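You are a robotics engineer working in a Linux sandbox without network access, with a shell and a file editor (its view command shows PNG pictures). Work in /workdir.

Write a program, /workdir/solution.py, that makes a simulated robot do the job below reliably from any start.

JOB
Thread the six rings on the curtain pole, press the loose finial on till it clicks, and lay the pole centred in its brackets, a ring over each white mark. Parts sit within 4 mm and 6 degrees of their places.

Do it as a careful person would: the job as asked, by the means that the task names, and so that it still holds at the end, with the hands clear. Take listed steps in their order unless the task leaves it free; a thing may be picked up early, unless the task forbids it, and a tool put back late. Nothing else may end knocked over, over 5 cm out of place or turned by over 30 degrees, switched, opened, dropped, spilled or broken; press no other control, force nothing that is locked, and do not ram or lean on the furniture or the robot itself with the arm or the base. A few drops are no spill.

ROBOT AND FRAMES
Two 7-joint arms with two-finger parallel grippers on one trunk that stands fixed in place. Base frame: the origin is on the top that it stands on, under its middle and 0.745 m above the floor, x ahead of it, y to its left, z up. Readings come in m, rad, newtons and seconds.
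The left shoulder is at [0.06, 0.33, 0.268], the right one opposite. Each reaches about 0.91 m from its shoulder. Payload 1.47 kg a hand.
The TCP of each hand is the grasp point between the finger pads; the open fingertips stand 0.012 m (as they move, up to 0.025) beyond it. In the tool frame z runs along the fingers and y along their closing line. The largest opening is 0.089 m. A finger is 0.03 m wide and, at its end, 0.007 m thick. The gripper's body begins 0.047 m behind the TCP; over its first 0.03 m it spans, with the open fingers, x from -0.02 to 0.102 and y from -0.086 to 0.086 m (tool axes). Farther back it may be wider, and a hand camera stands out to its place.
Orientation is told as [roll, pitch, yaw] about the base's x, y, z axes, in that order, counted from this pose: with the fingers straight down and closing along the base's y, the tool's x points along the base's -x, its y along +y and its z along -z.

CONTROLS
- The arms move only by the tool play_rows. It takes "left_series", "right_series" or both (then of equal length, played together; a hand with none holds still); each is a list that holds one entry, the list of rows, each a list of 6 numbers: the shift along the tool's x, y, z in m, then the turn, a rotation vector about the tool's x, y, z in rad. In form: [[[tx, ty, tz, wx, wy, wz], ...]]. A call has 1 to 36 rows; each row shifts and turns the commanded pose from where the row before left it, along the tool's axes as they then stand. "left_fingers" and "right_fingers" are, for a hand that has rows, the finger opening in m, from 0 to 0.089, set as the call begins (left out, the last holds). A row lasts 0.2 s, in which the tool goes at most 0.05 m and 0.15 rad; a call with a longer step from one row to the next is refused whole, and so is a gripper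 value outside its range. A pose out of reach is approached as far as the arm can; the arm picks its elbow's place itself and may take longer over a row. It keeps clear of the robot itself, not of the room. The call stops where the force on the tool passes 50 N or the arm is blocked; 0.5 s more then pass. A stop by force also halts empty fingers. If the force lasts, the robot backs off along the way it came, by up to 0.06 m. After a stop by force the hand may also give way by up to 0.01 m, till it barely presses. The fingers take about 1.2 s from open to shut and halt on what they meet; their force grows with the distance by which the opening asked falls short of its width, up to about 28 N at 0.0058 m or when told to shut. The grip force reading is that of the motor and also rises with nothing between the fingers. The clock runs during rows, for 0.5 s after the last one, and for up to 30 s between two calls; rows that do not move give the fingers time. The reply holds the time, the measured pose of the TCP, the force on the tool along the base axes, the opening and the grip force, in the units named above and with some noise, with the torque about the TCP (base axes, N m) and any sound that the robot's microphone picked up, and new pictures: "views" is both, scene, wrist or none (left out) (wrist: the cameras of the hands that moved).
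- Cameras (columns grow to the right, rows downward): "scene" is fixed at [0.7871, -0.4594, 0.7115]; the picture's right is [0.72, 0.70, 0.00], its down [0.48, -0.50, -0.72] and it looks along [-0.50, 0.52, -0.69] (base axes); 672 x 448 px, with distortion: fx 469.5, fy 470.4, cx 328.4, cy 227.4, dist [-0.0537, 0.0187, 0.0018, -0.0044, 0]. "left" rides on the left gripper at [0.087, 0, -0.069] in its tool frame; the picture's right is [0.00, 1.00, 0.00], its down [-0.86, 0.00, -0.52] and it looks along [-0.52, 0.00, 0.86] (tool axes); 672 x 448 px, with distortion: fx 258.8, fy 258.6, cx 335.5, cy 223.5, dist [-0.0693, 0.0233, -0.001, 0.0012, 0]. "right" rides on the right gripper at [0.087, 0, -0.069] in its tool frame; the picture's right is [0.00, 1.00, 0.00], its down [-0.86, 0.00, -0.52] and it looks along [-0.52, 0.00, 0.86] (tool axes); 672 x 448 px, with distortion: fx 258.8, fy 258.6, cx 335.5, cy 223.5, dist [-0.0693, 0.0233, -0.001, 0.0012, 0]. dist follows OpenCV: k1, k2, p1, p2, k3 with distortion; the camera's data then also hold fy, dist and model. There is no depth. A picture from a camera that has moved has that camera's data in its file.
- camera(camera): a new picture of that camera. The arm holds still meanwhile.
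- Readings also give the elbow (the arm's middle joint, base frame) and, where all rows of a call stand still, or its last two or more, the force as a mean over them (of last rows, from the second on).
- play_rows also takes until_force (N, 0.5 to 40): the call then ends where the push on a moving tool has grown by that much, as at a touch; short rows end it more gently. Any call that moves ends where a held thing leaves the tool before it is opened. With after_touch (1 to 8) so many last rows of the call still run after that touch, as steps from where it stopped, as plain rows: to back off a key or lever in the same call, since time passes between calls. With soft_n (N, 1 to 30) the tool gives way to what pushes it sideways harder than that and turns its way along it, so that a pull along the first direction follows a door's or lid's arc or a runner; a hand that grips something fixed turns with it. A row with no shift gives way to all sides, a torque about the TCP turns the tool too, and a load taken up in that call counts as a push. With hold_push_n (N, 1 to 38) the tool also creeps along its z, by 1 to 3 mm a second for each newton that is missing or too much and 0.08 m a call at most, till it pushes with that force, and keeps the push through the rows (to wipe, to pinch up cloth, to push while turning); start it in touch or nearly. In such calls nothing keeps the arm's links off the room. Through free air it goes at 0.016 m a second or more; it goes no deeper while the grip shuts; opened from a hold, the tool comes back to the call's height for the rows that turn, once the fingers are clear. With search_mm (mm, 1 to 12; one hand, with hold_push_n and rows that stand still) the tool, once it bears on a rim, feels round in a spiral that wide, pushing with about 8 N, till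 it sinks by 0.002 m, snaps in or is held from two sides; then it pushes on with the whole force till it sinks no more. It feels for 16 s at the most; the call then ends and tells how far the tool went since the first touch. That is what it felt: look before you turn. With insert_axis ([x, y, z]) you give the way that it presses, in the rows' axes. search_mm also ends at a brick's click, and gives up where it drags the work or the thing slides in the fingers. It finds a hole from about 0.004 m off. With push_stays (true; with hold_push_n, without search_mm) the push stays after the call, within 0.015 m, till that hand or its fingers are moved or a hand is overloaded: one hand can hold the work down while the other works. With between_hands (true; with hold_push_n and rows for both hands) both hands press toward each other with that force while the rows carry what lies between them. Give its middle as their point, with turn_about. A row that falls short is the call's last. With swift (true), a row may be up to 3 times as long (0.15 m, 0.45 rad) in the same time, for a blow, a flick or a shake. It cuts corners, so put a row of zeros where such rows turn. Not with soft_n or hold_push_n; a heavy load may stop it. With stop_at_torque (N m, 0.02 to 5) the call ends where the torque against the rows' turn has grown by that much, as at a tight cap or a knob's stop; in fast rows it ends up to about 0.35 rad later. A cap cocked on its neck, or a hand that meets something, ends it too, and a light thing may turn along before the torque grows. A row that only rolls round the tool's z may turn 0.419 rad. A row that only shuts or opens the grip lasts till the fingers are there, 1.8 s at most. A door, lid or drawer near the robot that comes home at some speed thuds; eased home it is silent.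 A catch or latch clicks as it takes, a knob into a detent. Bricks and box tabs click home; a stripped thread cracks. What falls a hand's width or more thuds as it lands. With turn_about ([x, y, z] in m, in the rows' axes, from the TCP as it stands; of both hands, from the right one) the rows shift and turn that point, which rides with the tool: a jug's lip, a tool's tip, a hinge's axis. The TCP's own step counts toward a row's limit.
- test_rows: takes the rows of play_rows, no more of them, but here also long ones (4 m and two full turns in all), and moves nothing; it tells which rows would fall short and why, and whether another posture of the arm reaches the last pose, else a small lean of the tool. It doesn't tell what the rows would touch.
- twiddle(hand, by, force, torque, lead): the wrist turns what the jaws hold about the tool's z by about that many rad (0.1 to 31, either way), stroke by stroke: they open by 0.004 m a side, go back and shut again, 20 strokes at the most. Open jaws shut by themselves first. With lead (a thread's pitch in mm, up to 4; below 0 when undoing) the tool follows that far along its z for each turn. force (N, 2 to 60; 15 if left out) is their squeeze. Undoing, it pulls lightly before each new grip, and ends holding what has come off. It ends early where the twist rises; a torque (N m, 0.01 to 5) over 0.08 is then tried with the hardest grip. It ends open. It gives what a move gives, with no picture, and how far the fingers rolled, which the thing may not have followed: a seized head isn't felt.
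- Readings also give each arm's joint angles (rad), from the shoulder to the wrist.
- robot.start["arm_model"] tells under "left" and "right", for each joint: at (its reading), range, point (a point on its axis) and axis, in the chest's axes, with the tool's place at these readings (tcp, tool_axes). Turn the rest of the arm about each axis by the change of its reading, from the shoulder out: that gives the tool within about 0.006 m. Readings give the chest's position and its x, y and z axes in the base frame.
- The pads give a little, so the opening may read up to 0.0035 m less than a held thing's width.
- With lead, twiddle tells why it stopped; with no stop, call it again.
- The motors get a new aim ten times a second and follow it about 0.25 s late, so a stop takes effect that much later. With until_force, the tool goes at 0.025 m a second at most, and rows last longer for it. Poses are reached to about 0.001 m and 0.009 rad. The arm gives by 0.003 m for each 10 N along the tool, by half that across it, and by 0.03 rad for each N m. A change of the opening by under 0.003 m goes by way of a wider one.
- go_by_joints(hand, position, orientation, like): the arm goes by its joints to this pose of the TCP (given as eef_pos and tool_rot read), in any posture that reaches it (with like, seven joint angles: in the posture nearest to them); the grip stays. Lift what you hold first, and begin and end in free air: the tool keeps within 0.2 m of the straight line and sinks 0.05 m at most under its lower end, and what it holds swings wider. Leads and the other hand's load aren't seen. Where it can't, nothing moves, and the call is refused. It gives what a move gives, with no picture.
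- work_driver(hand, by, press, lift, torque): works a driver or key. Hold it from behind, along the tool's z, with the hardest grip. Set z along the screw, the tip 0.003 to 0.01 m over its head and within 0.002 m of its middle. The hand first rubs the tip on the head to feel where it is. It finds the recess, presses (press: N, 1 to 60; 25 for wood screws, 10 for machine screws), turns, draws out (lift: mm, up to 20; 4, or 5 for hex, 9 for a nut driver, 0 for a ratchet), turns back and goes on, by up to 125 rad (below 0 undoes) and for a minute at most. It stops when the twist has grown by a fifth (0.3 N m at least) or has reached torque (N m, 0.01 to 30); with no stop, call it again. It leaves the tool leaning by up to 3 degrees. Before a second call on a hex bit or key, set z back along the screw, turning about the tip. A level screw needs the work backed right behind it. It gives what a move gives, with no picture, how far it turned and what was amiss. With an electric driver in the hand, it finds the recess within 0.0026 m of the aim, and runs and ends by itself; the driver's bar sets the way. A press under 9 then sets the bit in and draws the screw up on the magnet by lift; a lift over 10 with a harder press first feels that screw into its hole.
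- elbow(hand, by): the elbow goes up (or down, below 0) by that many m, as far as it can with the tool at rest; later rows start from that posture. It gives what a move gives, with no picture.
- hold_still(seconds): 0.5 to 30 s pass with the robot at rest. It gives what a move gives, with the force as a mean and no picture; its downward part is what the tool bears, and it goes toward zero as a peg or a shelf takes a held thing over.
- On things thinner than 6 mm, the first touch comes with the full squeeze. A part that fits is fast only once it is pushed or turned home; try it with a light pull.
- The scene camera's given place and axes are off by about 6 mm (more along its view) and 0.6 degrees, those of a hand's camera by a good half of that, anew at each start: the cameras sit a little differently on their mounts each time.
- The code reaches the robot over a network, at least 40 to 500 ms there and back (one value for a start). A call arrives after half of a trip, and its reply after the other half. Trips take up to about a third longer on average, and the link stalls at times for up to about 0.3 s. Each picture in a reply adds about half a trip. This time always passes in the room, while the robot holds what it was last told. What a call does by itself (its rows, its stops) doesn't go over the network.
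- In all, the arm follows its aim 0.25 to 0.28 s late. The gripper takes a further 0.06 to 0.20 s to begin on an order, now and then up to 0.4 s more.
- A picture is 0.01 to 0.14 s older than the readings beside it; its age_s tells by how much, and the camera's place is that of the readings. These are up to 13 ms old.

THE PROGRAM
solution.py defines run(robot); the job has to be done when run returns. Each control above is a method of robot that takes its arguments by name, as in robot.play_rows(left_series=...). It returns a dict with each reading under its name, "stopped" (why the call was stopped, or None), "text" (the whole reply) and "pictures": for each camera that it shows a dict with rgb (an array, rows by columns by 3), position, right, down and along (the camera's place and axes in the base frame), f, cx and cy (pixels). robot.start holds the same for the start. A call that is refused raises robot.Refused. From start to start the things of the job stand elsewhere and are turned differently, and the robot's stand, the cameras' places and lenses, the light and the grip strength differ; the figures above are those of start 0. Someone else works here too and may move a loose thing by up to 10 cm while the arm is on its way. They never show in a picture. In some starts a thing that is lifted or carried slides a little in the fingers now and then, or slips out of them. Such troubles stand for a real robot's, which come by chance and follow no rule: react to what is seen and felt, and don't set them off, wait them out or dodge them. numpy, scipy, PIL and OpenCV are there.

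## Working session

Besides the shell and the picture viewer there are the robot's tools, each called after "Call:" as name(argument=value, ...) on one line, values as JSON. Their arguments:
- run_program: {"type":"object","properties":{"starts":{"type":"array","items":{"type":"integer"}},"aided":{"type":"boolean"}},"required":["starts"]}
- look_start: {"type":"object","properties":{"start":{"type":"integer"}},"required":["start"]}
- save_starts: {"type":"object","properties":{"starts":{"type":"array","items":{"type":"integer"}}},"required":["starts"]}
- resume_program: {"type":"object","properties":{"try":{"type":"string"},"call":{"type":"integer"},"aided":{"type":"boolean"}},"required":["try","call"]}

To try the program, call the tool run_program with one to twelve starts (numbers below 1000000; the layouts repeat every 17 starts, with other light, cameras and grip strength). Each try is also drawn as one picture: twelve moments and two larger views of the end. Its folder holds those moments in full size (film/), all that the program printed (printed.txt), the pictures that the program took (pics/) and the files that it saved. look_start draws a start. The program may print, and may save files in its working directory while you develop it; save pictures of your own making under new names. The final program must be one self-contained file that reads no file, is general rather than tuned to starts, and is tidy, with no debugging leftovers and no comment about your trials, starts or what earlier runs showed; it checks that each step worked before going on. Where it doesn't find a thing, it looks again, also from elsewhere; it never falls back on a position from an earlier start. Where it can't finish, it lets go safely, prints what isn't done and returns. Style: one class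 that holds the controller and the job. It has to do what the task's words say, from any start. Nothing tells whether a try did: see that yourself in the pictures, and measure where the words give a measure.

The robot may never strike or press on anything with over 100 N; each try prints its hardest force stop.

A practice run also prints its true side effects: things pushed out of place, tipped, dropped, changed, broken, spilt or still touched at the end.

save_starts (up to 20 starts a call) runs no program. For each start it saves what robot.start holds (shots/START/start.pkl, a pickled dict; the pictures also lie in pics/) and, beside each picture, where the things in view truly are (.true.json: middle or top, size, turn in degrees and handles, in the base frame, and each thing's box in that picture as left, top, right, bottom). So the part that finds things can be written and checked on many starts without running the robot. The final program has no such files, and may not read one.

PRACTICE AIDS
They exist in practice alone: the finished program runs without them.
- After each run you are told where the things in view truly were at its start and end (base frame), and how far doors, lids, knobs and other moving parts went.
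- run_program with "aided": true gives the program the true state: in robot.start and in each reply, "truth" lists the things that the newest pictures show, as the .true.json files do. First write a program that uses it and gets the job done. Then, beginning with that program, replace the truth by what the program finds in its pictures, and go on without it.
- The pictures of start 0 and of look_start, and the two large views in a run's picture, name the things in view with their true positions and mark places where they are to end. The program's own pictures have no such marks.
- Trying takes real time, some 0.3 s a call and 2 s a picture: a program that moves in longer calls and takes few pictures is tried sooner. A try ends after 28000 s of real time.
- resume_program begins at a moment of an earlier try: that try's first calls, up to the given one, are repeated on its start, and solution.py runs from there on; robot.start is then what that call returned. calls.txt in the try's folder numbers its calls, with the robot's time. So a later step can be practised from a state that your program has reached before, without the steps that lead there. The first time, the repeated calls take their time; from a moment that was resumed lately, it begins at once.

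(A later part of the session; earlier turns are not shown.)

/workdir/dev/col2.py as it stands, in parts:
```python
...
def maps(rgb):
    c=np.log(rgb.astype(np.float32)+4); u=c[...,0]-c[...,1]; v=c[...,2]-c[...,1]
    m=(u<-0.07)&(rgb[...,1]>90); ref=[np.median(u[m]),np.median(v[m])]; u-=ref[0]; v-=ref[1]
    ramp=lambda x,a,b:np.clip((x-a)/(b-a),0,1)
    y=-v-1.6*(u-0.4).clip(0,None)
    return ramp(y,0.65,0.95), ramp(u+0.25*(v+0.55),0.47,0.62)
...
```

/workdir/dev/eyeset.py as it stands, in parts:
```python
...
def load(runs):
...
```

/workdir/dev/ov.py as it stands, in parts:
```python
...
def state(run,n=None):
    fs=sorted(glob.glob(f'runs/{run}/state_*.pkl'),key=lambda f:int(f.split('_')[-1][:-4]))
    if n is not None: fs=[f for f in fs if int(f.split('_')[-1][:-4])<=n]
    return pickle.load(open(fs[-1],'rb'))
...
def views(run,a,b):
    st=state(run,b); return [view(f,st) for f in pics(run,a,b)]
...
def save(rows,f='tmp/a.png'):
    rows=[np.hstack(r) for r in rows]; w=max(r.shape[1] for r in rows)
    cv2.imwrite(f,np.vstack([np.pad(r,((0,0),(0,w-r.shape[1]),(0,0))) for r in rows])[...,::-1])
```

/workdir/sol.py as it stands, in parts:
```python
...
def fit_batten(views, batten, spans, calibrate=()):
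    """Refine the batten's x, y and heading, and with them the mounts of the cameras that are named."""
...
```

```bash
cd /workdir && cat dev/p1.py
```

```text
"""Thread six rings on a curtain pole, press its finial on and lay it centred in its brackets.

The left hand spears the row of rings with the pole and holds it while the right hand presses
the finial on. The right hand then spreads the rings over the marks. All places come from the
wrist cameras, which are first calibrated on the batten's marks. Lengths are in metres.
"""
from types import SimpleNamespace

import cv2
import numpy as np
from scipy.spatial.transform import Rotation

X, Y, Z = np.eye(3)
DEG = np.pi / 180

# The robot.
LEFT, RIGHT = 'left', 'right'
SIDE = {LEFT: 1, RIGHT: -1}
SHOULDER = np.array([0.06, 0.33, 0.268])
DOWN = np.diag([-1.0, 1.0, -1.0])
CAMERA = np.array([0.087, 0.0, -0.069])
OPEN = 0.089
FINGERTIP = 0.025

# The board and the batten. Places along the batten count from its middle.
BOARD_TOP = 0.009
MARK_TOP = 0.0275
MARKS = np.array([-0.175, -0.09, -0.03, 0.03, 0.09, 0.175])
FORK = 0.15
SEAT = 0.075
BRACKET = ([(0.012 * np.cos(a), 0.012 * np.sin(a), 0.03, 0.006) for a in np.arange(12) * 30 * DEG]
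           + [(0, 0, z, 0.007) for z in np.arange(0.03, 0.065, 0.005)]
           + [(x, 0, z, 0.006) for x in (-0.009, 0.009) for z in np.arange(0.067, 0.088, 0.005)])
RACK = 0.042 * (np.arange(6) - 2.5)
ROLLS = np.arange(-180, 180) * DEG

# The parts, as rods (from, to, radius), balls and rims (at, radius) and rings (at) on an axis.
# The pole's axis points from its middle to the tip, the finial's from its ball to its mouth.
TIP, COLLAR, BALL = 0.21, 0.192, 0.231
MOUTH, SOCKET = BALL - COLLAR, TIP - COLLAR
POLE_RADIUS, BALL_RADIUS, RING_RADIUS, TUBE, EYELET = 0.008, 0.017, 0.018, 0.0035, 0.0255
SAG = RING_RADIUS - TUBE - POLE_RADIUS
RING = [('ring', 0)]
BEAD = [('ball', 0, BALL_RADIUS)]
SHAFT = [('rod', -COLLAR, COLLAR, POLE_RADIUS)]
BARE_END = [('rod', COLLAR, TIP - 0.002, POLE_RADIUS), ('rim', TIP, POLE_RADIUS - 0.0005)]
FINIAL = BEAD + [('rod', 0.023, MOUTH - 0.002, 0.0115), ('rim', MOUTH, 0.0113)]
FIXED_END, CAPPED_END = ([('ball', s * BALL, BALL_RADIUS), ('rim', s * COLLAR, 0.0113),
                          ('rod', s * (COLLAR + 0.002), s * (TIP - 0.002), 0.0115)] for s in (-1, 1))

# The patch of table that is searched, as a top view.
CELL = 0.003
GRID = np.stack(np.meshgrid(np.arange(0, 0.8, CELL), np.arange(-0.9, 0.7, CELL), [0], indexing='ij'), -1)[:, :, 0]


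# ---------------------------------------------------------------- geometry

def vec(*values):
    return np.array(values, float)


def norm(v):
    return np.linalg.norm(v, axis=-1)


def unit(v):
    return v / (norm(v)[..., None] + 1e-12)


def turn(rotvec):
    return Rotation.from_rotvec(rotvec).as_matrix()


def angle_of(matrix):
    return Rotation.from_matrix(matrix).magnitude()


def frame(axis, up=None):
    """Axes whose first is the given one and whose third lies toward up."""
    if up is None:
        up = Z if abs(axis[2]) < 0.9 else X
    side = unit(np.cross(up, axis))
    return np.column_stack([axis, side, np.cross(axis, side)])


def circle(axis, count, toward=None, reach=np.pi):
    """Radial and tangential unit vectors round an axis, as far as reach to both sides of a direction."""
    angle = reach * ((np.arange(count)[:, None] + 0.5) * 2 / count - 1)
    _, side, up = frame(axis, toward).T
    return up * np.cos(angle) - side * np.sin(angle), -side * np.cos(angle) - up * np.sin(angle)


def body(origin, axis):
    """The place of a part that is round about one axis."""
    return SimpleNamespace(origin=np.asarray(origin, float), axis=unit(np.asarray(axis, float)))


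def facing(yaw, pitch=0.0):
    """Tool axes for a yaw and a lean of the fingers toward the camera's side, in degrees."""
    return turn(Z * yaw * DEG) @ turn(Y * pitch * DEG) @ DOWN


def yaw_and_lean(hand, position, axes):
    """Split tool axes into a lean and a yaw that is counted within the range of the wrist."""
    _, _, qz, qw = Rotation.from_matrix(axes @ DOWN).as_quat()
    bearing = np.arctan2(position[1] - SIDE[hand] * SHOULDER[1], position[0] - SHOULDER[0])
    yaw = bearing + (2 * np.arctan2(qz, qw) - bearing) % (2 * np.pi)
    return yaw, Rotation.from_matrix(turn(-Z * yaw) @ axes @ DOWN).as_rotvec(), yaw - bearing


# ---------------------------------------------------------------- pictures

def ramp(values, low, high):
    return np.clip((values - low) / (high - low), 0, 1).astype(np.float32)


def thin(image, width):
    """How far each pixel stands out as part of something narrower than so many pixels."""
    return cv2.morphologyEx(image, cv2.MORPH_TOPHAT, np.ones((width, width), np.uint8))


def make_view(camera, picture, balance=None):
    """A picture with its camera and with maps of how much each pixel looks like brass, wire, ring wood or a mark.

    Colours count from balance, the hue of the blue board, which is read from the picture if it is not given.
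    """
    rgb = picture['rgb'].astype(np.float32)
    log = np.log(cv2.GaussianBlur(rgb, (0, 0), 0.6) + 4)
    red, blue = log[..., 0] - log[..., 1], log[..., 2] - log[..., 1]
    if balance is None:
        bright = rgb[..., 1] > np.percentile(rgb[..., 1], 30)
        board = bright & (red < np.percentile(red[bright], 3) + 0.08)
        balance = np.median(red[board]), np.median(blue[board])
    red, blue = red - balance[0], blue - balance[1]
    brass = ramp(-blue - 1.6 * np.maximum(red - 0.4, 0), 0.65, 0.95)
    gleam = cv2.morphologyEx(brass, cv2.MORPH_CLOSE, np.ones((11, 11), np.uint8)) * ramp(rgb[..., 0], 200, 230)
    maps = dict(brass=np.maximum(brass, gleam),
                wire=ramp(thin(-blue, 7), 0.1, 0.55),
                wood=ramp(red + 0.25 * (blue + 0.55), 0.47, 0.62),
                white=ramp(thin(log[..., 2], 15), 0.3, 1.3))
    return SimpleNamespace(camera=camera, rgb=rgb, maps=maps, balance=balance, eye=vec(*picture['position']),
                           axes=np.column_stack([picture['right'], picture['down'], picture['along']]),
                           focal=vec(picture['f'], picture.get('fy', picture['f'])),
                           centre=vec(picture['cx'], picture['cy']), dist=picture.get('dist', np.zeros(5)))


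def remounted(view, error):
    """The view with its camera shifted and turned by six numbers in its own axes."""
    return SimpleNamespace(**{**vars(view), 'eye': view.eye + view.axes @ error[:3],
                              'axes': view.axes @ turn(error[3:])})


def project(view, points):
    local = (points - view.eye) @ view.axes
    depth = np.maximum(local[..., 2], 1e-3)
    x, y = np.clip(local[..., 0] / depth, -3, 3), np.clip(local[..., 1] / depth, -3, 3)
    k1, k2, p1, p2, k3 = view.dist
    r2 = x * x + y * y
    gain = np.maximum(1 + r2 * (k1 + r2 * (k2 + r2 * k3)), 0.7)
    return view.centre + view.focal * np.stack([x * gain + 2 * p1 * x * y + p2 * (r2 + 2 * x * x),
                                                y * gain + 2 * p2 * x * y + p1 * (r2 + 2 * y * y)], -1)


def in_picture(view, pixels):
    return np.all((pixels >= 3) & (pixels <= vec(*view.rgb.shape[1::-1]) - 4), -1)


def sample(image, pixels):
    pixels = pixels.astype(np.float32)
    return cv2.remap(image, pixels[..., 0], pixels[..., 1], cv2.INTER_LINEAR)


def without(view, points, radii):
    """The view with the brass of balls round these points blanked."""
    keep = np.ones(view.rgb.shape[:2], np.float32)
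    for point, radius in zip(points, radii):
        if (point - view.eye) @ view.axes[:, 2] > 0.03:
            edge = project(view, point + radius * circle(unit(view.eye - point), 12)[0])
            cv2.fillConvexPoly(keep, np.round(edge).astype(np.int32), 0)
    maps = {**view.maps, 'brass': view.maps['brass'] * keep, 'wire': view.maps['wire'] * keep}
    return SimpleNamespace(**{**vars(view), 'maps': maps})


def match(view, colour, height, inside, outside, step=2):
    """Find a flat pattern of points in the view: its score, middle and heading (within 90 degrees of x)."""
    top = cv2.GaussianBlur(sample(view.maps[colour], project(view, GRID + height * Z)), (0, 0), 0.6)
    points = np.array(inside + outside) / CELL
    weights = np.r_[np.full(len(inside), 1 / len(inside)), np.full(len(outside), -1 / len(outside))]
    half = int(norm(points).max()) + 1
    best = (-np.inf, None, None)
    for heading in np.arange(-90, 90, step) * DEG:
        kernel = np.zeros((2 * half + 1, 2 * half + 1), np.float32)
        np.add.at(kernel, tuple(np.round(turn(Z * heading)[:2, :2] @ points.T).astype(int) + half), weights)
        scores = cv2.filter2D(top, -1, kernel, borderType=cv2.BORDER_CONSTANT)
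        if scores.max() > best[0]:
            best = (scores.max(), GRID[np.unravel_index(scores.argmax(), scores.shape)] + height * Z, heading)
    return best


# ---------------------------------------------------------------- outlines

def outline(eye, centres, tangents, radius):
    """Where a tube through these centres ends as seen from the eye, and the outward normals there."""
    toward = eye - centres
    toward = toward - tangents * (toward * tangents).sum(-1, keepdims=True)
    lean = np.minimum(radius / norm(toward), 1)[..., None]
    normals = unit(toward) * lean + np.cross(tangents, unit(toward)) * np.sqrt(1 - lean ** 2)
    return centres + radius * normals, normals


def silhouette(eye, origin, axis, shape):
    """Outline points and normals of a shape, of a ring only on its near side. origin may be a stack of places."""
    parts = []
    for kind, at, *size in shape:
        centre = origin[..., None, :] + at * axis
        toward = unit(eye - centre.reshape(-1, 3).mean(0))
        if kind == 'rod':
            steps = np.linspace(0, size[0] - at, int(abs(size[0] - at) / 0.003) + 2)[:, None]
            parts += [outline(eye, centre + steps * axis, sense * axis, size[1]) for sense in (1, -1)]
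        elif kind == 'ball':
            parts.append(outline(eye, centre, circle(toward, 48)[1], size[0]))
        elif kind == 'rim':
            radial, tangents = circle(axis, 32)
            parts.append(outline(eye, centre + size[0] * radial, tangents * np.sign((eye - centre) @ axis)[..., None], 0))
        else:
            radial, tangents = circle(axis, 24, toward, 100 * DEG)
            parts += [outline(eye, centre + RING_RADIUS * radial, sense * tangents, TUBE) for sense in (1, -1)]
    return tuple(np.concatenate(part, -2) for part in zip(*parts))


def contrast(views, colour, shape, origins, axis):
    """For each origin, how much more of the colour lies just inside the shape's outline than just outside."""
    total, count = 0, 0
    for view in views:
        points, normals = silhouette(view.eye, np.reshape(origins, (-1, 3)), axis, shape)
        inner, outer = project(view, points - 0.003 * normals), project(view, points + 0.002 * normals)
        seen = in_picture(view, inner) & in_picture(view, outer)
        total = total + ((sample(view.maps[colour], inner) - sample(view.maps[colour], outer)) * seen).sum(1)
        count = count + seen.sum(1)
    return total / np.sqrt(np.maximum(count, 1) * max(count.max(), 0.3 * points.shape[1]))


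def best_place(views, colour, shape, origins, axes):
    """The body with the highest contrast among these origins and axes, and that contrast."""
    origins = np.reshape(origins, (-1, 3))
    scores = np.array([contrast(views, colour, shape, origins, axis) for axis in axes])
    i, k = np.unravel_index(scores.argmax(), scores.shape)
    return body(origins[k], axes[i]), scores[i, k]


def find_edges(view, pixels, normals, colour, span):
    """Along each normal, the offset of the edge where the colour ends, and how sure it is."""
    steps = np.arange(-span - 2, span + 2.01, 0.5)
    at = pixels[:, None] + steps[:, None] * normals[:, None]
    rgb, like = sample(view.rgb, at), sample(view.maps[colour], at)
    slope = norm(rgb[:, 2:] - rgb[:, :-2])
    slope = (slope[:, :-2] + 2 * slope[:, 1:-1] + slope[:, 2:]) / 4
    fall, steps = np.maximum(like[:, :-8] - like[:, 8:], 0), steps[4:-4]
    best = (np.sqrt(slope[:, 2:-2]) * fall * np.exp(-0.5 * (steps / span) ** 2)).argmax(1)
    rows = np.arange(len(pixels))
    peak = slope[rows[:, None], best[:, None] + np.arange(5)]
    peak = np.maximum(peak - 0.5 * peak.max(1, keepdims=True), 0) + 1e-6
    offsets = steps[best] + peak @ np.linspace(-1, 1, 5) / peak.sum(1)
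    return offsets, ramp(fall[rows, best], 0.2, 0.6) * in_picture(view, pixels)


def adjust(outlines, sigma, colour, spans):
    """Fit corrections x, each expected within its sigma, so that outlines(x) lie on edges of the colour.

    outlines(x) lists (view, points, normals). Returns x and the share of points in sight that met an edge.
    """
    def pixels(scaled):
        return np.vstack([project(view, points) for view, points, _ in outlines(scaled * sigma)])

    sigma = np.asarray(sigma, float)
    x, ones = np.zeros(len(sigma)), np.eye(len(sigma))
    for span in spans:
        edges, normals, in_sight = [], [], 0
        for view, points, planes in outlines(x * sigma):
            at = project(view, points)
            normals.append(unit((planes @ view.axes)[:, :2]))
            edges.append(find_edges(view, at, normals[-1], colour, span))
            in_sight += in_picture(view, at).sum()
        (offsets, sure), normals, base = np.hstack(edges), np.vstack(normals), pixels(x)
        slopes = np.column_stack([((pixels(x + 1e-3 * one) - base) * normals).sum(1) / 1e-3 for one in ones])
        step = np.zeros(len(x))
        for scale in np.geomspace(2 * span, max(1.0, span / 4), 6):
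            weighted = slopes.T * sure / (1 + ((offsets - slopes @ step) / scale) ** 2) ** 2
            step = np.linalg.solve(weighted @ slopes + ones, weighted @ offsets - x)
        x += step
    return x * sigma, ((sure > 0.3) & (np.abs(offsets - slopes @ step) < 1.2)).sum() / max(in_sight, 20)


def refine(views, colour, shape, guess, shift, tilt, spans, axes=None):
    """Fit a body's outline. shift (along these axes) and tilt (sideways, up) say how far off the guess may be."""
    own = frame(guess.axis, None if axes is None else axes[:, 2])
    axes = own if axes is None else axes
    inset = 0.0005 if colour == 'brass' else 0.0

    def placed(x):
        return body(guess.origin + axes @ x[:3], guess.axis + own[:, 1:] @ x[3:5])

    def outlines(x):
        part = placed(x)
        found = [(view, *silhouette(view.eye, part.origin, part.axis, shape)) for view in views]
        return [(view, points - (inset + x[5]) * normals, normals) for view, points, normals in found]

    x, support = adjust(outlines, [*np.broadcast_to(shift, 3), *np.broadcast_to(tilt, 2), 0.0002], colour, spans)
    return placed(x), support


# ---------------------------------------------------------------- the things of the job

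def see_batten(view):
    """The batten's rough middle and heading, from its marks."""
    across = np.linspace(-0.02, 0.02, 5)
    score, middle, heading = match(view, 'white', MARK_TOP, [(x, y) for y in MARKS for x in across],
                                   [(x, y + d) for y in MARKS for x in across for d in (-0.012, 0.012)])
    return vec(*middle[:2], heading) if score > 0.25 else None


def fit_batten(views, batten, spans, calibrate=()):
    """Refine the batten's x, y and heading, and with them the mounts of the cameras that are named."""
    edge = [(x, 0.002 * s, -s, 0) for s in (1, -1) for x in np.linspace(-0.021, 0.021, 8)]
    edge += [(0.025 * s, y, 0, s) for s in (1, -1) for y in (-0.0004, 0, 0.0004)]
    points = np.array([(x, y + mark, MARK_TOP) for mark in MARKS for x, y, _, _ in edge])
    tangents = np.array([(tx, ty, 0) for _ in MARKS for _, _, tx, ty in edge], float)

    def mounts(x):
        return dict(zip(calibrate, x[3:].reshape(-1, 6)))

    def outlines(x):
        axes = turn(Z * (batten[2] + x[2]))
        placed = points @ axes.T + vec(*(batten[:2] + x[:2]), 0)
        seen = [remounted(view, mounts(x).get(view.camera, np.zeros(6))) for view in views]
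        return [(view, *outline(view.eye, placed, tangents @ axes.T, 0.0)) for view in seen]

    x, support = adjust(outlines, [0.01, 0.01, 0.03] + ([0.003] * 3 + [0.008] * 3) * len(calibrate), 'white', spans)
    return batten + x[:3], mounts(x), support


def see_rack(view):
    """The rough place of the row of rings."""
    across = np.linspace(-0.012, 0.012, 5)
    score, middle, heading = match(view, 'wood', BOARD_TOP + 1.8 * RING_RADIUS, [(x, y) for x in RACK for y in across],
                                   [(x + d, y) for x in RACK for y in across for d in (-0.021, 0.021)], 3)
    return body((*middle[:2], BOARD_TOP + RING_RADIUS + TUBE), turn(Z * heading) @ X) if score > 0.25 else None


def fit_rack(views, guess):
    """The row of standing rings, and how many of them are seen in it."""
    shape = [('ring', at) for at in RACK]
    steps = np.arange(-0.012, 0.0121, 0.002)
    rack, _ = best_place(views, 'wood', shape, [guess.origin + (x, y, 0) for x in steps for y in steps], [guess.axis])
    rack, _ = refine(views, 'wood', shape, rack, (0.003, 0.003, 1e-5), (0.03, 1e-5), (4, 3, 2))
    return rack, contrast(views, 'wood', RING, rack.origin + RACK[:, None] * rack.axis, rack.axis)


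def see_pole(view, height):
    """The pole's rough middle and line."""
    along = np.arange(-0.21, 0.211, 0.01)
    score, middle, heading = match(view, 'brass', height, [(0, y) for y in along],
                                   [(x, y) for y in along for x in (-0.024, 0.024)])
    return body(middle, turn(Z * heading) @ Y) if score > 0.3 else None


def fit_pole(views, guess, far_end):
    """The pole near a rough line: first two stretches of its shaft, then its ends. None if it isn't there."""
    side = frame(guess.axis)[:, 1]
    stretches = []
    for at in (-0.11, 0.11):
        origins = [(guess.origin + at * guess.axis + x * side) * (1, 1, 0) + z * Z
                   for x in np.arange(-0.051, 0.052, 0.003) for z in np.arange(0.014, 0.11, 0.003)]
        stretches.append(best_place(views, 'brass', [('rod', -0.05, 0.05, POLE_RADIUS)], origins, [guess.axis])[0])
    line = body((stretches[0].origin + stretches[1].origin) / 2, stretches[1].origin - stretches[0].origin)
    line, _ = refine(views, 'brass', SHAFT, line, (1e-5, 0.005, 0.005), 0.05, (8, 4, 2))
    origins = line.origin + np.arange(-0.1, 0.1, 0.002)[:, None] * line.axis
    senses = (1,) if far_end is CAPPED_END else (1, -1)
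    pole, score = best_place(views, 'brass', FIXED_END + far_end, origins, [s * line.axis for s in senses])
    pole, support = refine(views, 'brass', SHAFT + FIXED_END + far_end, pole, 0.003, 0.02, (4, 2, 2))
    pole.score, pole.support = score, support
    return pole if score > 0.25 and support > 0.4 else None


def fit_rings(views, pole):
    """The rings on the pole, from its fixed finial to its tip."""
    places = np.arange(-COLLAR, TIP, 0.0015)
    origins = pole.origin + places[:, None] * pole.axis
    origins[:, 2] = np.maximum(origins[:, 2] - SAG, BOARD_TOP + RING_RADIUS + TUBE)
    axes = [turn(Z * skew * DEG) @ pole.axis for skew in (0, -15, 15, -30, 30)]
    scores = np.array([contrast(views, 'wood', RING, origins, axis) for axis in axes])
    rings = []
    while len(rings) < len(MARKS) and scores.max() > 0.15:
        i, k = np.unravel_index(scores.argmax(), scores.shape)
        ring, support = refine(views, 'wood', RING, body(origins[k], axes[i]), (0.003, 0.001, 0.001), 0.2, (4, 3, 2, 2))
        ring.place = (ring.origin - pole.origin) @ pole.axis
        ring.score, ring.support = scores.max(), support
        rings.append(ring)
        scores[:, np.abs(places - places[k]) < 1.8 * TUBE] = 0
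    return sorted(rings, key=lambda ring: ring.place)


def eyelet_scores(views, ring):
    """For each of the ROLLS of a ring from hanging with its eyelet down, how clearly the eyelet is seen there."""
    _, side, up = frame(ring.axis).T
    centres = ring.origin + EYELET * (np.sin(ROLLS)[:, None] * side - np.cos(ROLLS)[:, None] * up)
    radial = circle(ring.axis, 16)[0]
    scores = 0
    for view in views:
        wire, beside = (sample(view.maps['wire'], project(view, centres[:, None] + radius * radial)).mean(1)
                        for radius in (0.0033, 0.0065))
        scores = scores + np.maximum(wire - beside, 0)
    return scores


def fit_eyelets(views, rings):
    """Give each ring its roll, which is sought near the roll that they have in common."""
    wood = np.vstack([ring.origin + RING_RADIUS * circle(ring.axis, 48)[0] for ring in rings])
    views = [without(view, wood, np.full(len(wood), TUBE + 0.0003)) for view in views]
    scores = np.array([eyelet_scores(views, ring) for ring in rings])
    common = ROLLS[scores.sum(0).argmax()]
    for ring, own in zip(rings, scores * (np.cos(ROLLS - common) > np.cos(40 * DEG))):
        ring.roll = ROLLS[own.argmax()] if own.max() > 0.25 else common
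        ring.roll_score = own.max()


def see_finial(view):
    """The rough place of the most compact patch of brass."""
    radial = circle(Z, 12)[0][:, :2]
    score, middle, _ = match(view, 'brass', 0.04, [p for r in (0.005, 0.012) for p in r * radial],
                             list(0.034 * radial), 180)
    return middle if score > 0.35 else None


def fit_finial(views, guess):
    """The finial, standing or lying, near a rough place."""
    steps = np.arange(-0.045, 0.046, 0.003)
    origins = [(guess[0] + x, guess[1] + y, z) for x in steps for y in steps for z in np.arange(0.017, 0.07, 0.004)]
    ball, score = best_place(views, 'brass', BEAD, origins, [Z])
    ball, _ = refine(views, 'brass', BEAD, ball, 0.004, 1e-5, (5, 3, 2))
    if ball.origin[2] > MOUTH - 0.004:
        axes, tilt = [-Z], 1e-5
    else:
        axes, tilt = [unit(way - dip * Z) for way in circle(Z, 60)[0] for dip in (0.15, 0.4, -0.1)], 0.1
    finial, _ = best_place(views, 'brass', FINIAL[1:], ball.origin, axes)
    finial, support = refine(views, 'brass', FINIAL, finial, 0.002, tilt, (4, 2, 2))
    finial.score, finial.support = score, support
    return finial if score > 0.45 else None
```

```bash
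cd /workdir && ls runs | tail -30; ls runs/020* | head; for s in 8 14 0; do d=$(ls -d runs/020*_$s runs/020*start$s 2>/dev/null); echo $d; done; python3 - <<'E'
import pickle
s=pickle.load(open('shots/8/start.pkl','rb'))
print(s.keys())
import pprint; pprint.pprint(s['arm_model'])
E
```

```text
008_start12
009_start12
010_start12
011_start12
012_start12
013_start12
014_start0
014_start10
014_start14
014_start15
015_start12
016_start12
017_start12
018_start12
019_start0
019_start10
019_start3
019_start7
020_start0
020_start1
020_start11
020_start13
020_start14
020_start15
020_start2
020_start4
020_start5
020_start6
020_start8
020_start9
runs/020_start0:
calls.txt
film
film.png
pics
printed.txt
solution.py
state_000.pkl
state_022.pkl
state_067.pkl
runs/020_start8
runs/020_start14
runs/020_start0
dict_keys(['stopped', 'text', 'clock', 'left_eef_pos', 'left_tool_rot', 'left_ft_force', 'left_moment', 'left_width', 'left_grip_force', 'left_joint angles', 'left_elbow', 'right_eef_pos', 'right_tool_rot', 'right_ft_force', 'right_moment', 'right_width', 'right_grip_force', 'right_joint angles', 'right_elbow', 'chest position', 'chest axes', 'pictures', 'arm_model'])
{'left': {'at': [0.6538,
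                 -0.35133,
                 -0.28274,
                 2.29842,
                 -0.10385,
                 1.18351,
                 -2.71486],
          'axis': [[0.0, 0.0, -1.0],
                   [0.6082, 0.7938, 0.0],
                   [0.2732, -0.2094, -0.9389],
                   [0.3762, 0.9216, -0.096],
                   [-0.8428, 0.3834, 0.3777],
                   [0.4141, 0.9102, 0.0],
                   [0.0, 0.0, 1.0]],
          'point': [[0.06, 0.33, 0.0],
                    [0.06, 0.33, 0.0],
                    [-0.0201, 0.3913, 0.2751],
                    [0.0264, 0.3742, 0.2925],
                    [0.3449, 0.2381, 0.2345],
                    [0.3449, 0.2381, 0.2345],
                    [0.4141, 0.2066, 0.1375]],
          'range': [[-3.05433, 3.05433],
                    [-2.02458, 2.05949],
                    [-3.05433, 3.05433],
                    [-0.05236, 3.15905],
                    [-3.05433, 3.05433],
                    [-1.65806, 3.10669],
                    [-3.05433, 3.05433]],
          'slides': [False, False, False, False, False, False, False],
          'tcp': [0.4141, 0.2066, -0.0123],
          'tool_axes': [[-1.0, 0.0002, 0.0],
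                        [0.0002, 1.0, 0.0],
                        [0.0, 0.0, -1.0]]},
 'right': {'at': [1.07216,
                  -0.4489,
                  -0.40928,
                  2.1478,
                  -0.17575,
                  1.41232,
                  -2.41379],
           'axis': [[0.0, 0.0, 1.0],
                    [-0.8782, 0.4783, 0.0],
                    [-0.2076, -0.3812, 0.9009],
                    [-0.6342, 0.7537, 0.1727],
                    [0.7375, 0.6567, -0.1578],
                    [-0.665, 0.7468, 0.0],
                    [0.0, 0.0001, -1.0]],
           'point': [[0.06, -0.33, 0.0],
                     [0.06, -0.33, 0.0],
                     [-0.0008, -0.4417, 0.264],
                     [0.0383, -0.4136, 0.2849],
                     [0.3089, -0.1908, 0.3062],
                     [0.3089, -0.1908, 0.3062],
                     [0.3656, -0.1402, 0.2092]],
           'range': [[-3.05433, 3.05433],
                     [-2.02458, 2.05949],
                     [-3.05433, 3.05433],
                     [-0.05236, 3.15905],
                     [-3.05433, 3.05433],
                     [-1.65806, 3.10669],
                     [-3.05433, 3.05433]],
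           'slides': [False, False, False, False, False, False, False],
           'tcp': [0.3656, -0.1402, 0.0594],
           'tool_axes': [[-1.0, 0.0002, 0.0],
                         [0.0002, 1.0, 0.0001],
                         [0.0, 0.0001, -1.0]]}}
```

```bash
cd /workdir && for s in 8 14 0; do echo == $s; cut -c1-260 runs/020_start$s/printed.txt | tail -32; done; head -30 runs/020_start8/calls.txt; ls runs/020_start8/pics | head -8; cat runs/020_start8/pics/001*.json | head -50
```

```text
== 8
[13 26s]    off right [-2.7  1.7 -3.8] [-1.023, -0.122, 0.396, 2.082, 0.056, 1.178, -0.654]
[22 44s] survey [ 394.5 -139.8   -1.5] {'left': array([ 0. ,  1.6, -4.2,  1. , -2.6, -1.2]), 'right': array([-0.6,  1.4, -1.7,  0. , -2.6, -2.8])} {'right': array([-17.5,  -4.2], dtype=float32), 'left': array([-16.4,  -5.2], dtype=float32)}
[29 54s] rack [ 50.5 330.4  30.5] [-1000.      1.9    -0. ] [95.1 71.7 83.2 85.3 54.6 69. ]
[35 60s] pole [136.2  -0.5  37.1] err [-0.3 -0.3  0.1] tilt 90.1/90 yaw 89.9/180.0 0.71 0.91
[42 72s] round ('left', -0.07, 30) 0.80
[49 87s]  held pole tip moved [0.1 0.1 1. ] err [1.1 0.4 0.9] tilt 90.0/90 yaw -180.0/-91.0 0.74
[55 93s]  held pole tip moved [ 1.1  0.1 -1.3] err [ 1.5  1.2 -0.2] tilt 90.0/90 yaw -179.9/-91.0 0.71
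[61 103s]  held pole tip moved [ 0.7 -0.2 -1. ] err [ 2.2  0.7 -0.6] tilt 90.1/90 yaw 179.5/-93.0 0.69
[67 113s]  held pole tip moved [ 1.8  0.4 -3.8] err [ 1.6  0.8 -0.4] tilt 90.6/90 yaw 179.9/-88.0 0.74
[67 113s] threaded [-33.4   8.6  50.6  92.6 134.6 176.6] [68.2 54.5 73.5 60.3 53.1 42.1] [1.9 1.6 1.2 0.9 0.7 0.7]
[70 120s]    off right [ 1.4 -3.3  2.9] [-0.449, -0.627, 0.929, 2.648, 0.592, 0.99, 0.023]
Setback: the right arm was stopped (stopped in row 4 (right hand): the arm was blocked (upper arm on something outside); the commanded pose is now the measured one).
Setback: the right arm was stopped (stopped in row 4 (right hand): the arm was blocked (upper arm on something outside); the commanded pose is now the measured one).
Setback: the right arm was stopped (stopped in row 4 (right hand): the arm was blocked (upper arm on something outside); the commanded pose is now the measured one).
[83 139s]    off right [-4.1  0.5  0.2] [-0.569, -0.295, 0.33, 2.262, 0.105, 1.159, -0.297]
Setback: the right arm was stopped (stopped in row 4 (right hand): the arm was blocked (upper arm on something outside); the commanded pose is now the measured one).
[90 149s]    off right [-5.1  1.3 -3.1] [-0.195, -0.499, 0.73, 2.679, 0.419, 0.894, 0.199]
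Setback: the right arm was stopped (stopped in row 4 (right hand): the arm was blocked (upper arm on something outside); the commanded pose is now the measured one).
[95 156s]    off right [-3.  -3.2 -0.9] [-0.131, -0.476, 0.639, 2.681, 0.36, 0.894, 0.218]
Setback: the right arm was stopped (stopped in row 4 (right hand): the arm was blocked (upper arm on something outside); the commanded pose is now the measured one).
== 14
[42 75s] round ('left', -0.07, 30) 0.90
[47 90s]    off right [-0.8  4.3 -2.2] [-0.529, 0.227, 1.176, 2.232, 0.483, 0.539, 1.796]
[49 90s]  held pole tip moved [-2.  -2.6  0.5] err [ 0.6 -1.   0.5] tilt 89.6/90 yaw -179.7/-92.0 0.78
[55 97s]  held pole tip moved [-0.   0.6  0.4] err [ 0.6 -1.4  0.2] tilt 89.7/90 yaw -179.9/-91.0 0.75
[61 107s]  held pole tip moved [ 0.4  0.5 -0.8] err [ 0.  -1.6 -0. ] tilt 90.0/90 yaw -179.9/-90.0 0.74
[67 118s]  held pole tip moved [-0.3 -0.3 -0.6] err [-0.1 -0.9  0.6] tilt 90.3/90 yaw 180.0/-89.0 0.75
[67 118s] threaded [-34.7   7.3  49.3  91.3 133.3 175.3] [65.3 59.1 72.1 59.4 68.9 75.8] [1.4 1.6 1.8 2.  2.2 2.5]
[68 123s]    off right [ 0.6 -4.2  0. ] [-0.63, -0.634, 0.283, 2.513, 0.175, 1.248, -0.457]
[73 127s] finial [ 112.6 -367.9   48.3] err [-0.4 -0.7  0.3] tilt 0.0/0 0.89 0.70
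[81 140s] took finial 0.90
[91 159s]  held finial moved [ 0.6  0.3 -0.1] [ 2.1 -0.1  0.8] err [ 0.7 -0.4 -0.3] tilt 91.1/90 0.62
[91 159s]  held pole tip moved [-1.2  0.9 -2.2] err [-0.   0.8 -1. ] tilt 90.2/90 yaw -90.1/0.0 0.29
[96 168s]    touch right [ -0.8 -19.8  -0.9] [0.4, -1.0, -0.6] [0.01, 0.0, 0.02]
[96 168s]   depth -1.3 False [0.4, -1.0, -0.6]
[96 168s]   depth -1.3 False [0.4, -1.0, -0.6]
[96 168s]   depth -1.3 False [0.4, -1.0, -0.6]
   >> [101] heard: snap
[102 180s]    touch right [ 1.  -2.5 -0.1] [0.1, -1.5, -0.3] [-0.13, -0.02, -0.09]
[102 180s]   depth 16.9 True [0.1, -1.5, -0.3]
[111 199s]  held pole tip moved [ -1.4  -5.8 -62.8] err [-1.  -0.8 -0.5] tilt 102.1/102 yaw 90.1/-130.0 0.62
[119 211s]    touch left [-0.1 -0.9 16.7] [0.2, 0.5, -2.2] [-0.03, -0.01, -0.12]
Setback: the pole came down on something.
[125 219s]  held pole tip moved [ 0.5 -0.2  2.3] err [-0.7 -1.1 -0.1] tilt 89.6/90 yaw 92.6/-180.0 0.70
[133 232s]    touch left [-1.2 -0.3 18.3] [-1.3, 1.1, -1.3] [-0.11, -0.01, 0.27]
Setback: the pole came down on something.
[139 239s]  held pole tip moved [-0.3 -0.2 -2.9] err [-0.3 -0.9  0.3] tilt 90.6/91 yaw 92.4/-175.0 0.69
Setback: the left arm was stopped (stopped in row 8 (left hand): the arm was blocked (forearm on something outside); the commanded pose is now the measured one).
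[153 263s]    off right [ 3.7 -1.1  1.5] [-0.106, -0.131, 0.602, 2.314, 0.258, 1.403, 0.276]
Setback: the right arm was stopped (stopped in row 5 (left hand): the arm was blocked (forearm on something outside); the commanded pose is now the measured one).
Setback: the right arm was stopped (stopped in row 5 (left hand): the arm was blocked (hand on the other arm); the commanded pose is now the measured one).
[161 275s]    off right [ 1.3 -1.6  5.1] [-0.202, -0.244, 0.356, 2.419, 0.084, 1.45, 0.002]
Setback: the right arm was stopped (stopped in row 5 (left hand): the arm was blocked (hand on the other arm); the commanded pose is now the measured one).
== 0
[67 118s] threaded [-33.5   8.5  50.5  92.5 134.5 176.5] [62.3 51.1 68.4 64.6 71.3 68.2] [5.9 5.9 5.9 5.9 5.9 5.9]
[70 126s]    off right [-1.6  4.4 -0.7] [-0.138, -0.916, 1.014, 2.716, 0.812, 1.182, 0.257]
[72 128s]    off right [ 2.2 -5.5 -2.3] [0.208, -1.438, 0.651, 2.993, 0.646, 1.553, 0.291]
[73 128s] finial [-85.7 -58.5  48.2] err [-0.6  0.4  0.2] tilt 0.0/0 0.77 0.67
[81 141s] took finial 0.87
[82 144s]    off right [-2.3  0.4  3.4] [-0.012, -0.559, -0.017, 2.621, -0.014, 1.082, -0.367]
Setback: the right hand lost what it held.
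Setback: the right arm was stopped (stopped in row 1 (right hand): the held thing left the tool; the commanded pose is now the measured one).
Setback: the right arm was stopped (stopped in row 2 (right hand): the arm was blocked (forearm on something outside); the commanded pose is now the measured one).
   >> [93] right hand out of reach, approached as far as the arm can: row 9 (row 9: the arm would meet the robot's body; short by 0.008 m and
[93 168s]    off right [ 53.7 -58.6 -38.2] [0.719, -1.988, -1.742, 3.157, -1.354, 1.119, 0.108]
   >> [95] right hand out of reach, approached as far as the arm can: row 1 (row 1: the arm would meet the robot's body; short by 0.009 m and
[95 169s]    off right [ 37.  -61.1  71.8] [0.719, -1.988, -1.74, 3.157, -1.353, 1.119, 0.106]
   >> [97] right hand out of reach, approached as far as the arm can: row 1 (row 1: joint 2, 4 at its end (1 is at the shoulder); short by 0.
[97 170s]    off right [117.   18.9  51.9] [0.719, -1.988, -1.74, 3.157, -1.353, 1.119, 0.106]
   >> [103] right hand out of reach, approached as far as the arm can: row 3 (row 3: the arm would meet the robot's body; short by 0.013 m and
[103 178s]    off right [ 8.  11.6 -2. ] [1.138, -1.667, -0.34, 3.108, -0.342, 1.695, 1.131]
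[104 178s] finial [-134.5 -121.    17.5] err [-0.1 -0.2  0.6] tilt 79.8/82 0.76 0.78
   >> [110] right hand out of reach, approached as far as the arm can: row 1 (row 1: joint 2, 4 at its end (1 is at the shoulder); short by 0.
Setback: the right arm fell short.
   >> [116] right hand out of reach, approached as far as the arm can: row 3 (row 3: the arm would meet the robot's body; short by 0.021 m and
[116 195s]    off right [16.  14.8 -1.3] [1.497, -1.709, -0.468, 3.086, -0.475, 1.754, 1.468]
[117 195s] finial [-135.5 -121.    15.5] err [-1.1 -0.2 -1.6] tilt 79.1/82 0.74 0.73
   >> [120] right hand out of reach, approached as far as the arm can: row 1 (row 1: joint 2, 4 at its end (1 is at the shoulder); short by 0.
   >> [123] right hand out of reach, approached as far as the arm can: row 1 (row 1: joint 2, 4 at its end (1 is at the shoulder); short by 0.
Setback: the right arm fell short.
   >> [129] right hand out of reach, approached as far as the arm can: row 3 (row 3: the arm would meet the robot's body; short by 0.023 m and
[129 211s]    off right [16.  14.9 -3.2] [1.501, -1.717, -0.478, 3.091, -0.485, 1.754, 1.477]
[130 211s] finial [-135.2 -121.1   16.4] err [-0.9 -0.3 -0.9] tilt 77.9/82 0.73 0.74
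   >> [134] right hand out of reach, approached as far as the arm can: row 1 (row 1: joint 2, 4 at its end (1 is at the shoulder); short by 0.
   >> [136] right hand out of reach, approached as far as the arm can: row 3 (row 3: joint 2, 4 at its end (1 is at the shoulder); short by 0.
Setback: the right arm fell short.
1 2.9 s go_by_joints
2 6.8 s go_by_joints
3 9.5 s play_rows
4 9.6 s camera
5 11.4 s play_rows
6 11.5 s camera
7 14.9 s play_rows
8 15.1 s camera
9 18.8 s play_rows
10 18.9 s camera
11 22.7 s play_rows
12 22.8 s camera
13 26.1 s play_rows
14 29.0 s play_rows
15 29.1 s camera
16 32.4 s play_rows
17 32.6 s camera
18 36.3 s play_rows
19 36.4 s camera
20 40.2 s play_rows
21 40.3 s camera
22 43.6 s play_rows
23 44.8 s play_rows
24 46.4 s play_rows
25 46.5 s camera
26 50.1 s play_rows
27 50.3 s camera
28 53.6 s play_rows
29 53.7 s camera
30 56.3 s play_rows
000_left.json
000_left.png
000_right.json
000_right.png
000_scene.json
000_scene.png
005_right.json
005_right.pngcat: 'runs/020_start8/pics/001*.json': No such file or directory
```

View /workdir/runs/020_start8/film.png

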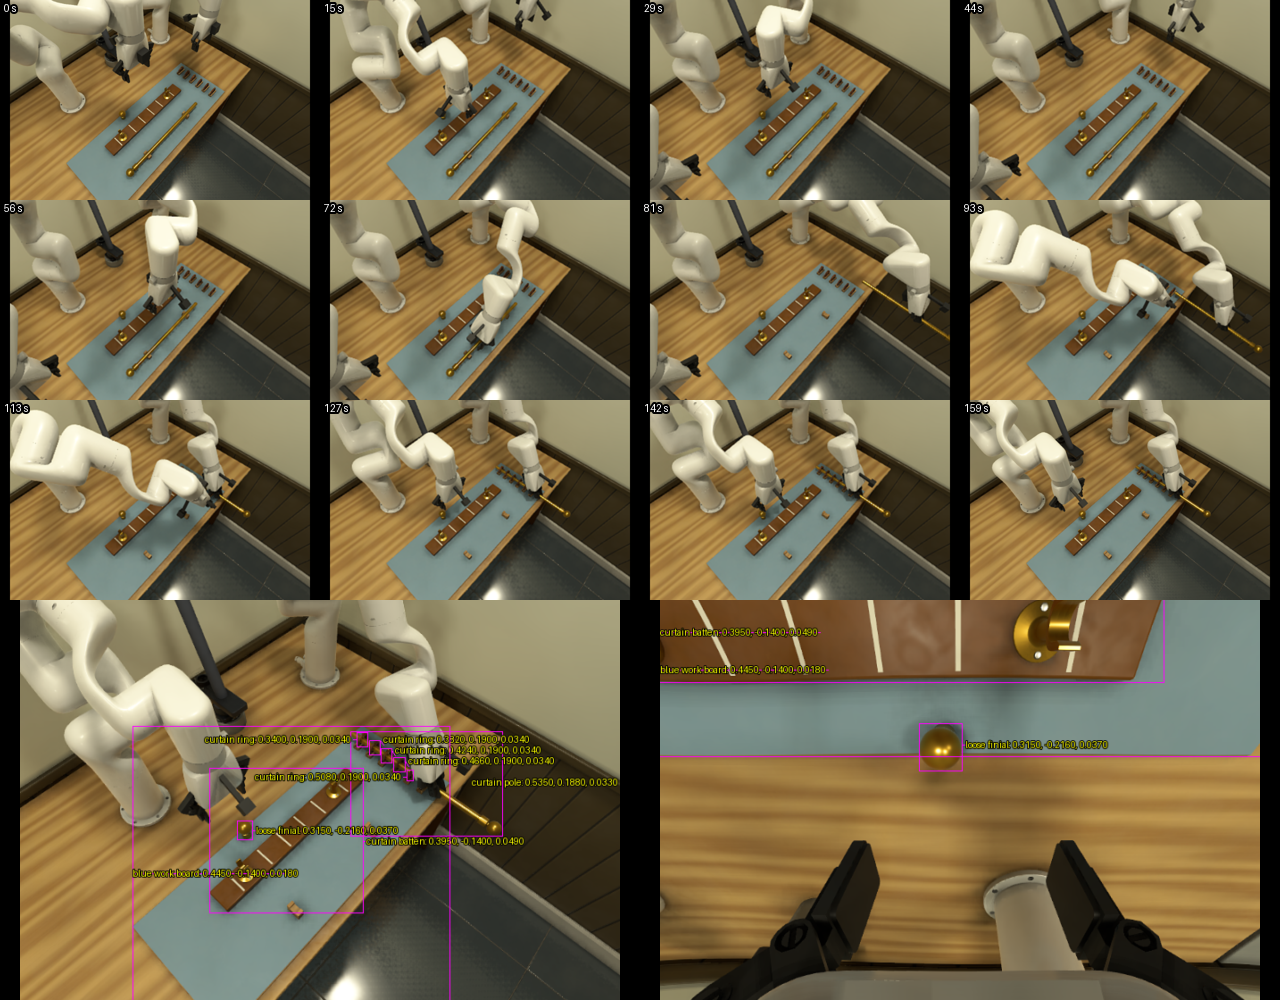

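```bash
cd /workdir && sed -n 108,146p runs/020_start14/calls.txt | tr '\n' ';'; cat > solution.py <<'E'
import numpy as np
np.set_printoptions(precision=3, suppress=True, linewidth=200)
def show(r,h='left'):
    print(r['clock'], np.array(r[h+'_eef_pos']), np.degrees(r[h+'_tool_rot']), np.array(r[h+'_joint angles']), np.array(r[h+'_elbow']), r[h+'_ft_force'], r['stopped'])
def run(robot):
    show(robot.start)
    for k in range(3):
        r=robot.elbow(hand='left', by=0.1); show(r); print(r['text'][:300])
    r=robot.play_rows(left_series=[[[0.]*6]*2]); show(r)
    r=robot.elbow(hand='right', by=0.1); show(r,'right'); print(r['text'][:300])
E
```

```text
108 196.5 s play_rows;109 198.6 s play_rows;110 198.8 s camera;111 199.1 s camera;112 201.4 s play_rows;113 202.5 s play_rows;114 203.5 s play_rows;115 205.8 s play_rows;116 206.9 s play_rows;117 208.0 s play_rows;118 209.8 s play_rows;119 211.1 s play_rows;120 213.0 s play_rows;121 215.7 s play_rows;122 216.9 s play_rows;123 219.0 s play_rows;124 219.2 s camera;125 219.5 s camera;126 221.8 s play_rows;127 222.8 s play_rows;128 223.9 s play_rows;129 226.2 s play_rows;130 227.3 s play_rows;131 228.4 s play_rows;132 230.3 s play_rows;133 231.5 s play_rows;134 233.4 s play_rows;135 235.3 s play_rows;136 236.6 s play_rows;137 239.4 s play_rows;138 239.7 s camera;139 239.9 s camera;140 242.1 s play_rows;141 243.1 s play_rows;142 244.2 s play_rows;143 246.5 s play_rows;144 247.6 s play_rows;145 248.7 s play_rows;146 251.4 s play_rows;
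```

Call:
resume_program(try="020_start14", call=125)

```text
start 14: the program ran to its end; ended at 225 s after 5 calls; force stops 0; side effects: cp pole is still touched; picture: runs/021_start14/film.png
truly, at the start (base frame, m): curtain pole middle [0.431, -0.159, 0.037], turned 180.0 degrees; curtain ring middle [0.45, 0.19, 0.034], turned 0.0 degrees; curtain ring middle [0.408, 0.19, 0.034], turned 0.0 degrees; curtain ring middle [0.366, 0.19, 0.034], turned 0.0 degrees; curtain ring middle [0.324, 0.19, 0.034], turned 0.0 degrees; curtain ring middle [0.282, 0.19, 0.034], turned 0.0 degrees; curtain ring middle [0.24, 0.19, 0.034], turned 0.0 degrees; loose finial middle [0.408, -0.508, 0.037], turned -85.0 degrees; curtain batten middle [0.295, -0.14, 0.049], turned 90.0 degrees; blue work board middle [0.345, -0.14, 0.018], turned 90.0 degrees
truly, at the end (base frame, m): curtain pole middle [0.326, -0.125, 0.134], turned -179.0 degrees; curtain ring middle [0.328, -0.142, 0.13], turned -83.0 degrees; curtain ring middle [0.326, -0.1, 0.131], turned -84.0 degrees; curtain ring middle [0.324, -0.058, 0.131], turned -84.0 degrees; curtain ring middle [0.319, 0.023, 0.131], turned -115.0 degrees; curtain ring middle [0.32, 0.031, 0.131], turned -117.0 degrees; curtain ring middle [0.317, 0.074, 0.131], turned -82.0 degrees; loose finial middle [0.316, 0.113, 0.135], turned -178.0 degrees; curtain batten middle [0.295, -0.14, 0.049], turned 90.0 degrees; blue work board middle [0.345, -0.14, 0.018], turned 90.0 degrees
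219.5 [ 0.328 -0.177  0.149] [ 0.115 17.934 92.475] [ 1.625  0.323 -0.607  2.018  0.552  0.642 -0.871] [0.086 0.198 0.534] [0.1, 1.0, -2.4] None
221.0 [ 0.328 -0.177  0.149] [ 0.115 17.934 92.475] [ 1.227  0.269 -0.182  2.033  0.346  0.59  -0.733] [0.11  0.214 0.538] [0.1, -0.4, -1.7] None
clock: 221.0
left_eef_pos: [0.3283, -0.177, 0.1495]
left_tool_rot: [0.002, 0.313, 1.614]
left_ft_force: [0.1, -0.4, -1.7]
left_moment: [-0.19, 0.03, -0.01]
left_width: 0.0158
left_grip_force: 27.9
left_joint angles: [1.227, 0.269, -0.182, 2.033, 0.346, 0.59, -0.733]
left_elbow: [0.1102, 0.2137, 0.53
222.0 [ 0.328 -0.177  0.149] [ 0.115 17.934 92.475] [ 1.229  0.271 -0.183  2.033  0.346  0.59  -0.733] [0.11  0.214 0.538] [0.5, 0.2, -2.2] None
clock: 222.0
left_eef_pos: [0.3283, -0.1771, 0.1494]
left_tool_rot: [0.002, 0.313, 1.614]
left_ft_force: [0.5, 0.2, -2.2]
left_moment: [-0.17, -0.06, -0.01]
left_width: 0.0158
left_grip_force: 28.0
left_joint angles: [1.229, 0.271, -0.183, 2.033, 0.346, 0.59, -0.733]
left_elbow: [0.1102, 0.2137, 0.5
223.0 [ 0.328 -0.177  0.149] [ 0.115 17.934 92.475] [ 1.229  0.271 -0.183  2.033  0.346  0.59  -0.733] [0.11  0.214 0.538] [-0.1, 0.2, -2.3] None
clock: 223.0
left_eef_pos: [0.3283, -0.1771, 0.1494]
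left_tool_rot: [0.002, 0.313, 1.614]
left_ft_force: [-0.1, 0.2, -2.3]
left_moment: [-0.17, -0.01, -0.03]
left_width: 0.0158
left_grip_force: 27.2
left_joint angles: [1.229, 0.271, -0.183, 2.033, 0.346, 0.59, -0.733]
left_elbow: [0.1102, 0.2137, 0.
224.0 [ 0.328 -0.177  0.149] [ 0.115 17.934 92.475] [ 1.229  0.271 -0.183  2.033  0.346  0.59  -0.733] [0.11  0.214 0.538] [-0.4, 0.6, -1.8] None
225.1 [ 0.427 -0.417  0.215] [   0.     -19.481 -177.502] [-0.483 -0.024  0.295  2.075 -0.072  1.422 -0.211] [ 0.104 -0.337  0.564] [0.1, -0.2, 0.6] None
clock: 225.1
left_eef_pos: [0.3283, -0.1771, 0.1494]
left_tool_rot: [0.002, 0.313, 1.614]
left_ft_force: [0.5, 0.1, -1.9]
left_moment: [-0.16, 0.0, 0.01]
left_width: 0.0158
left_grip_force: 28.0
left_joint angles: [1.229, 0.271, -0.183, 2.033, 0.346, 0.59, -0.733]
left_elbow: [0.1102, 0.2137, 0.5377
```

```bash
cd /workdir && cat > dev/t15.py <<'E'
from ov import *
for run in sorted(glob.glob('runs/020_*')):
    run=run[5:]
    print(run,[ (f.split('_')[-1][:-4], np.round(pickle.load(open(f,'rb'))['batten']*[1e3,1e3,57.3],1).tolist()) for f in sorted(glob.glob(f'runs/{run}/state_*.pkl'))[1:8]])
v=views('020_start14',110,111)
st=state('020_start14',110)
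print(st['batten'])
rows=[]
for w in v:
    b,_,s=fit_batten([w],st['batten'],(6,3,2)); print(b*[1e3,1e3,57.3],s)
    rows.append([w.rgb.astype(np.uint8),np.repeat(w.maps['white'][...,None]*255,3,2).astype(np.uint8)])
b,_,s=fit_batten(v,st['batten'],(6,3,2)); print(b*[1e3,1e3,57.3],s)
save(rows)
E
python3 dev/t15.py
```

```text
020_start0 [('022', [295.1, -90.1, -0.0]), ('067', [295.1, -90.1, -0.0]), ('090', [295.1, -90.1, -0.0]), ('091', [295.1, -90.1, -0.0]), ('092', [295.1, -90.1, -0.0]), ('110', [295.1, -90.1, -0.0]), ('123', [295.1, -90.1, -0.0])]
020_start1 [('022', [394.7, -90.2, -0.0]), ('067', [394.7, -90.2, -0.0]), ('099', [394.7, -90.2, -0.0]), ('115', [393.7, -90.5, 0.4]), ('137', [394.7, -90.3, -0.0]), ('155', [394.7, -90.3, -0.0]), ('171', [393.9, -89.9, 0.2])]
020_start11 [('022', [344.9, -190.5, -0.1]), ('067', [344.9, -190.5, -0.1]), ('098', [344.9, -190.5, -0.1]), ('115', [344.0, -192.0, 1.0]), ('137', [345.3, -190.4, -0.0]), ('155', [345.1, -190.4, -0.0]), ('170', [344.3, -191.8, 0.5])]
020_start13 [('022', [394.8, -139.6, 0.1]), ('067', [394.8, -139.6, 0.1]), ('099', [394.8, -139.6, 0.1]), ('116', [395.4, -139.4, -1.3]), ('138', [395.1, -139.6, 0.0]), ('156', [394.8, -139.8, 0.1]), ('172', [394.1, -138.9, -0.1])]
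020_start14 [('022', [295.0, -140.7, 0.1]), ('067', [295.0, -140.7, 0.1]), ('105', [295.0, -140.7, 0.1]), ('120', [291.3, -141.3, 2.4]), ('134', [283.1, -141.6, 2.5]), ('150', [278.4, -141.8, 5.3]), ('155', [278.4, -141.8, 5.3])]
020_start15 [('022', [394.7, -140.1, 0.0]), ('067', [394.7, -140.1, 0.0]), ('099', [394.7, -140.1, 0.0]), ('116', [392.9, -139.8, 1.1]), ('138', [394.1, -140.3, 0.2]), ('156', [394.1, -140.3, 0.2]), ('171', [391.9, -139.5, 0.8])]
020_start2 [('022', [395.1, -140.1, -0.1]), ('065', [395.1, -140.1, -0.1]), ('098', [395.1, -140.1, -0.1]), ('115', [395.5, -140.4, 0.1]), ('137', [394.7, -140.1, -0.1]), ('155', [394.8, -140.3, -0.0]), ('170', [395.0, -140.2, 0.2])]
020_start4 [('022', [395.3, -90.0, -0.0]), ('067', [395.3, -90.0, -0.0]), ('099', [395.3, -90.0, -0.0]), ('115', [394.4, -89.5, 1.1]), ('137', [395.2, -89.9, 0.0]), ('155', [395.2, -90.0, -0.0]), ('171', [394.9, -89.3, 0.1])]
020_start5 [('022', [395.0, -139.8, 0.1]), ('044', [395.0, -139.8, 0.1]), ('090', [395.0, -139.8, 0.1]), ('122', [395.0, -139.8, 0.1]), ('138', [390.4, -141.0, 0.2]), ('153', [392.7, -140.1, 0.6]), ('189', [392.4, -139.5, 0.6])]
020_start6 [('022', [394.8, -90.0, 0.1]), ('067', [394.8, -90.0, 0.1]), ('099', [394.8, -90.0, 0.1]), ('117', [393.5, -90.1, 1.8]), ('139', [394.4, -90.1, 0.6]), ('157', [394.3, -90.3, 0.6]), ('173', [392.7, -89.9, 1.2])]
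020_start8 [('022', [394.5, -139.8, -0.1]), ('067', [394.5, -139.8, -0.1]), ('072', [394.5, -139.8, -0.1]), ('077', [394.5, -139.8, -0.1]), ('082', [394.5, -139.8, -0.1]), ('087', [394.5, -139.8, -0.1]), ('092', [394.5, -139.8, -0.1])]
020_start9 [('022', [345.1, -190.1, 0.0]), ('067', [345.1, -190.1, 0.0]), ('081', [345.1, -190.1, 0.0]), ('113', [345.1, -190.1, 0.0]), ('128', [344.5, -189.8, -0.8]), ('143', [343.6, -189.8, -1.1]), ('165', [344.3, -190.4, -0.1])]
[ 0.3 -0.1  0. ]
[ 295.5 -141.4   -0. ] 0.9736842105263158
[ 291.3 -141.3    2.4] 0.36363636363636365
[ 295.1 -141.5   -0.1] 0.6696428571428571
```

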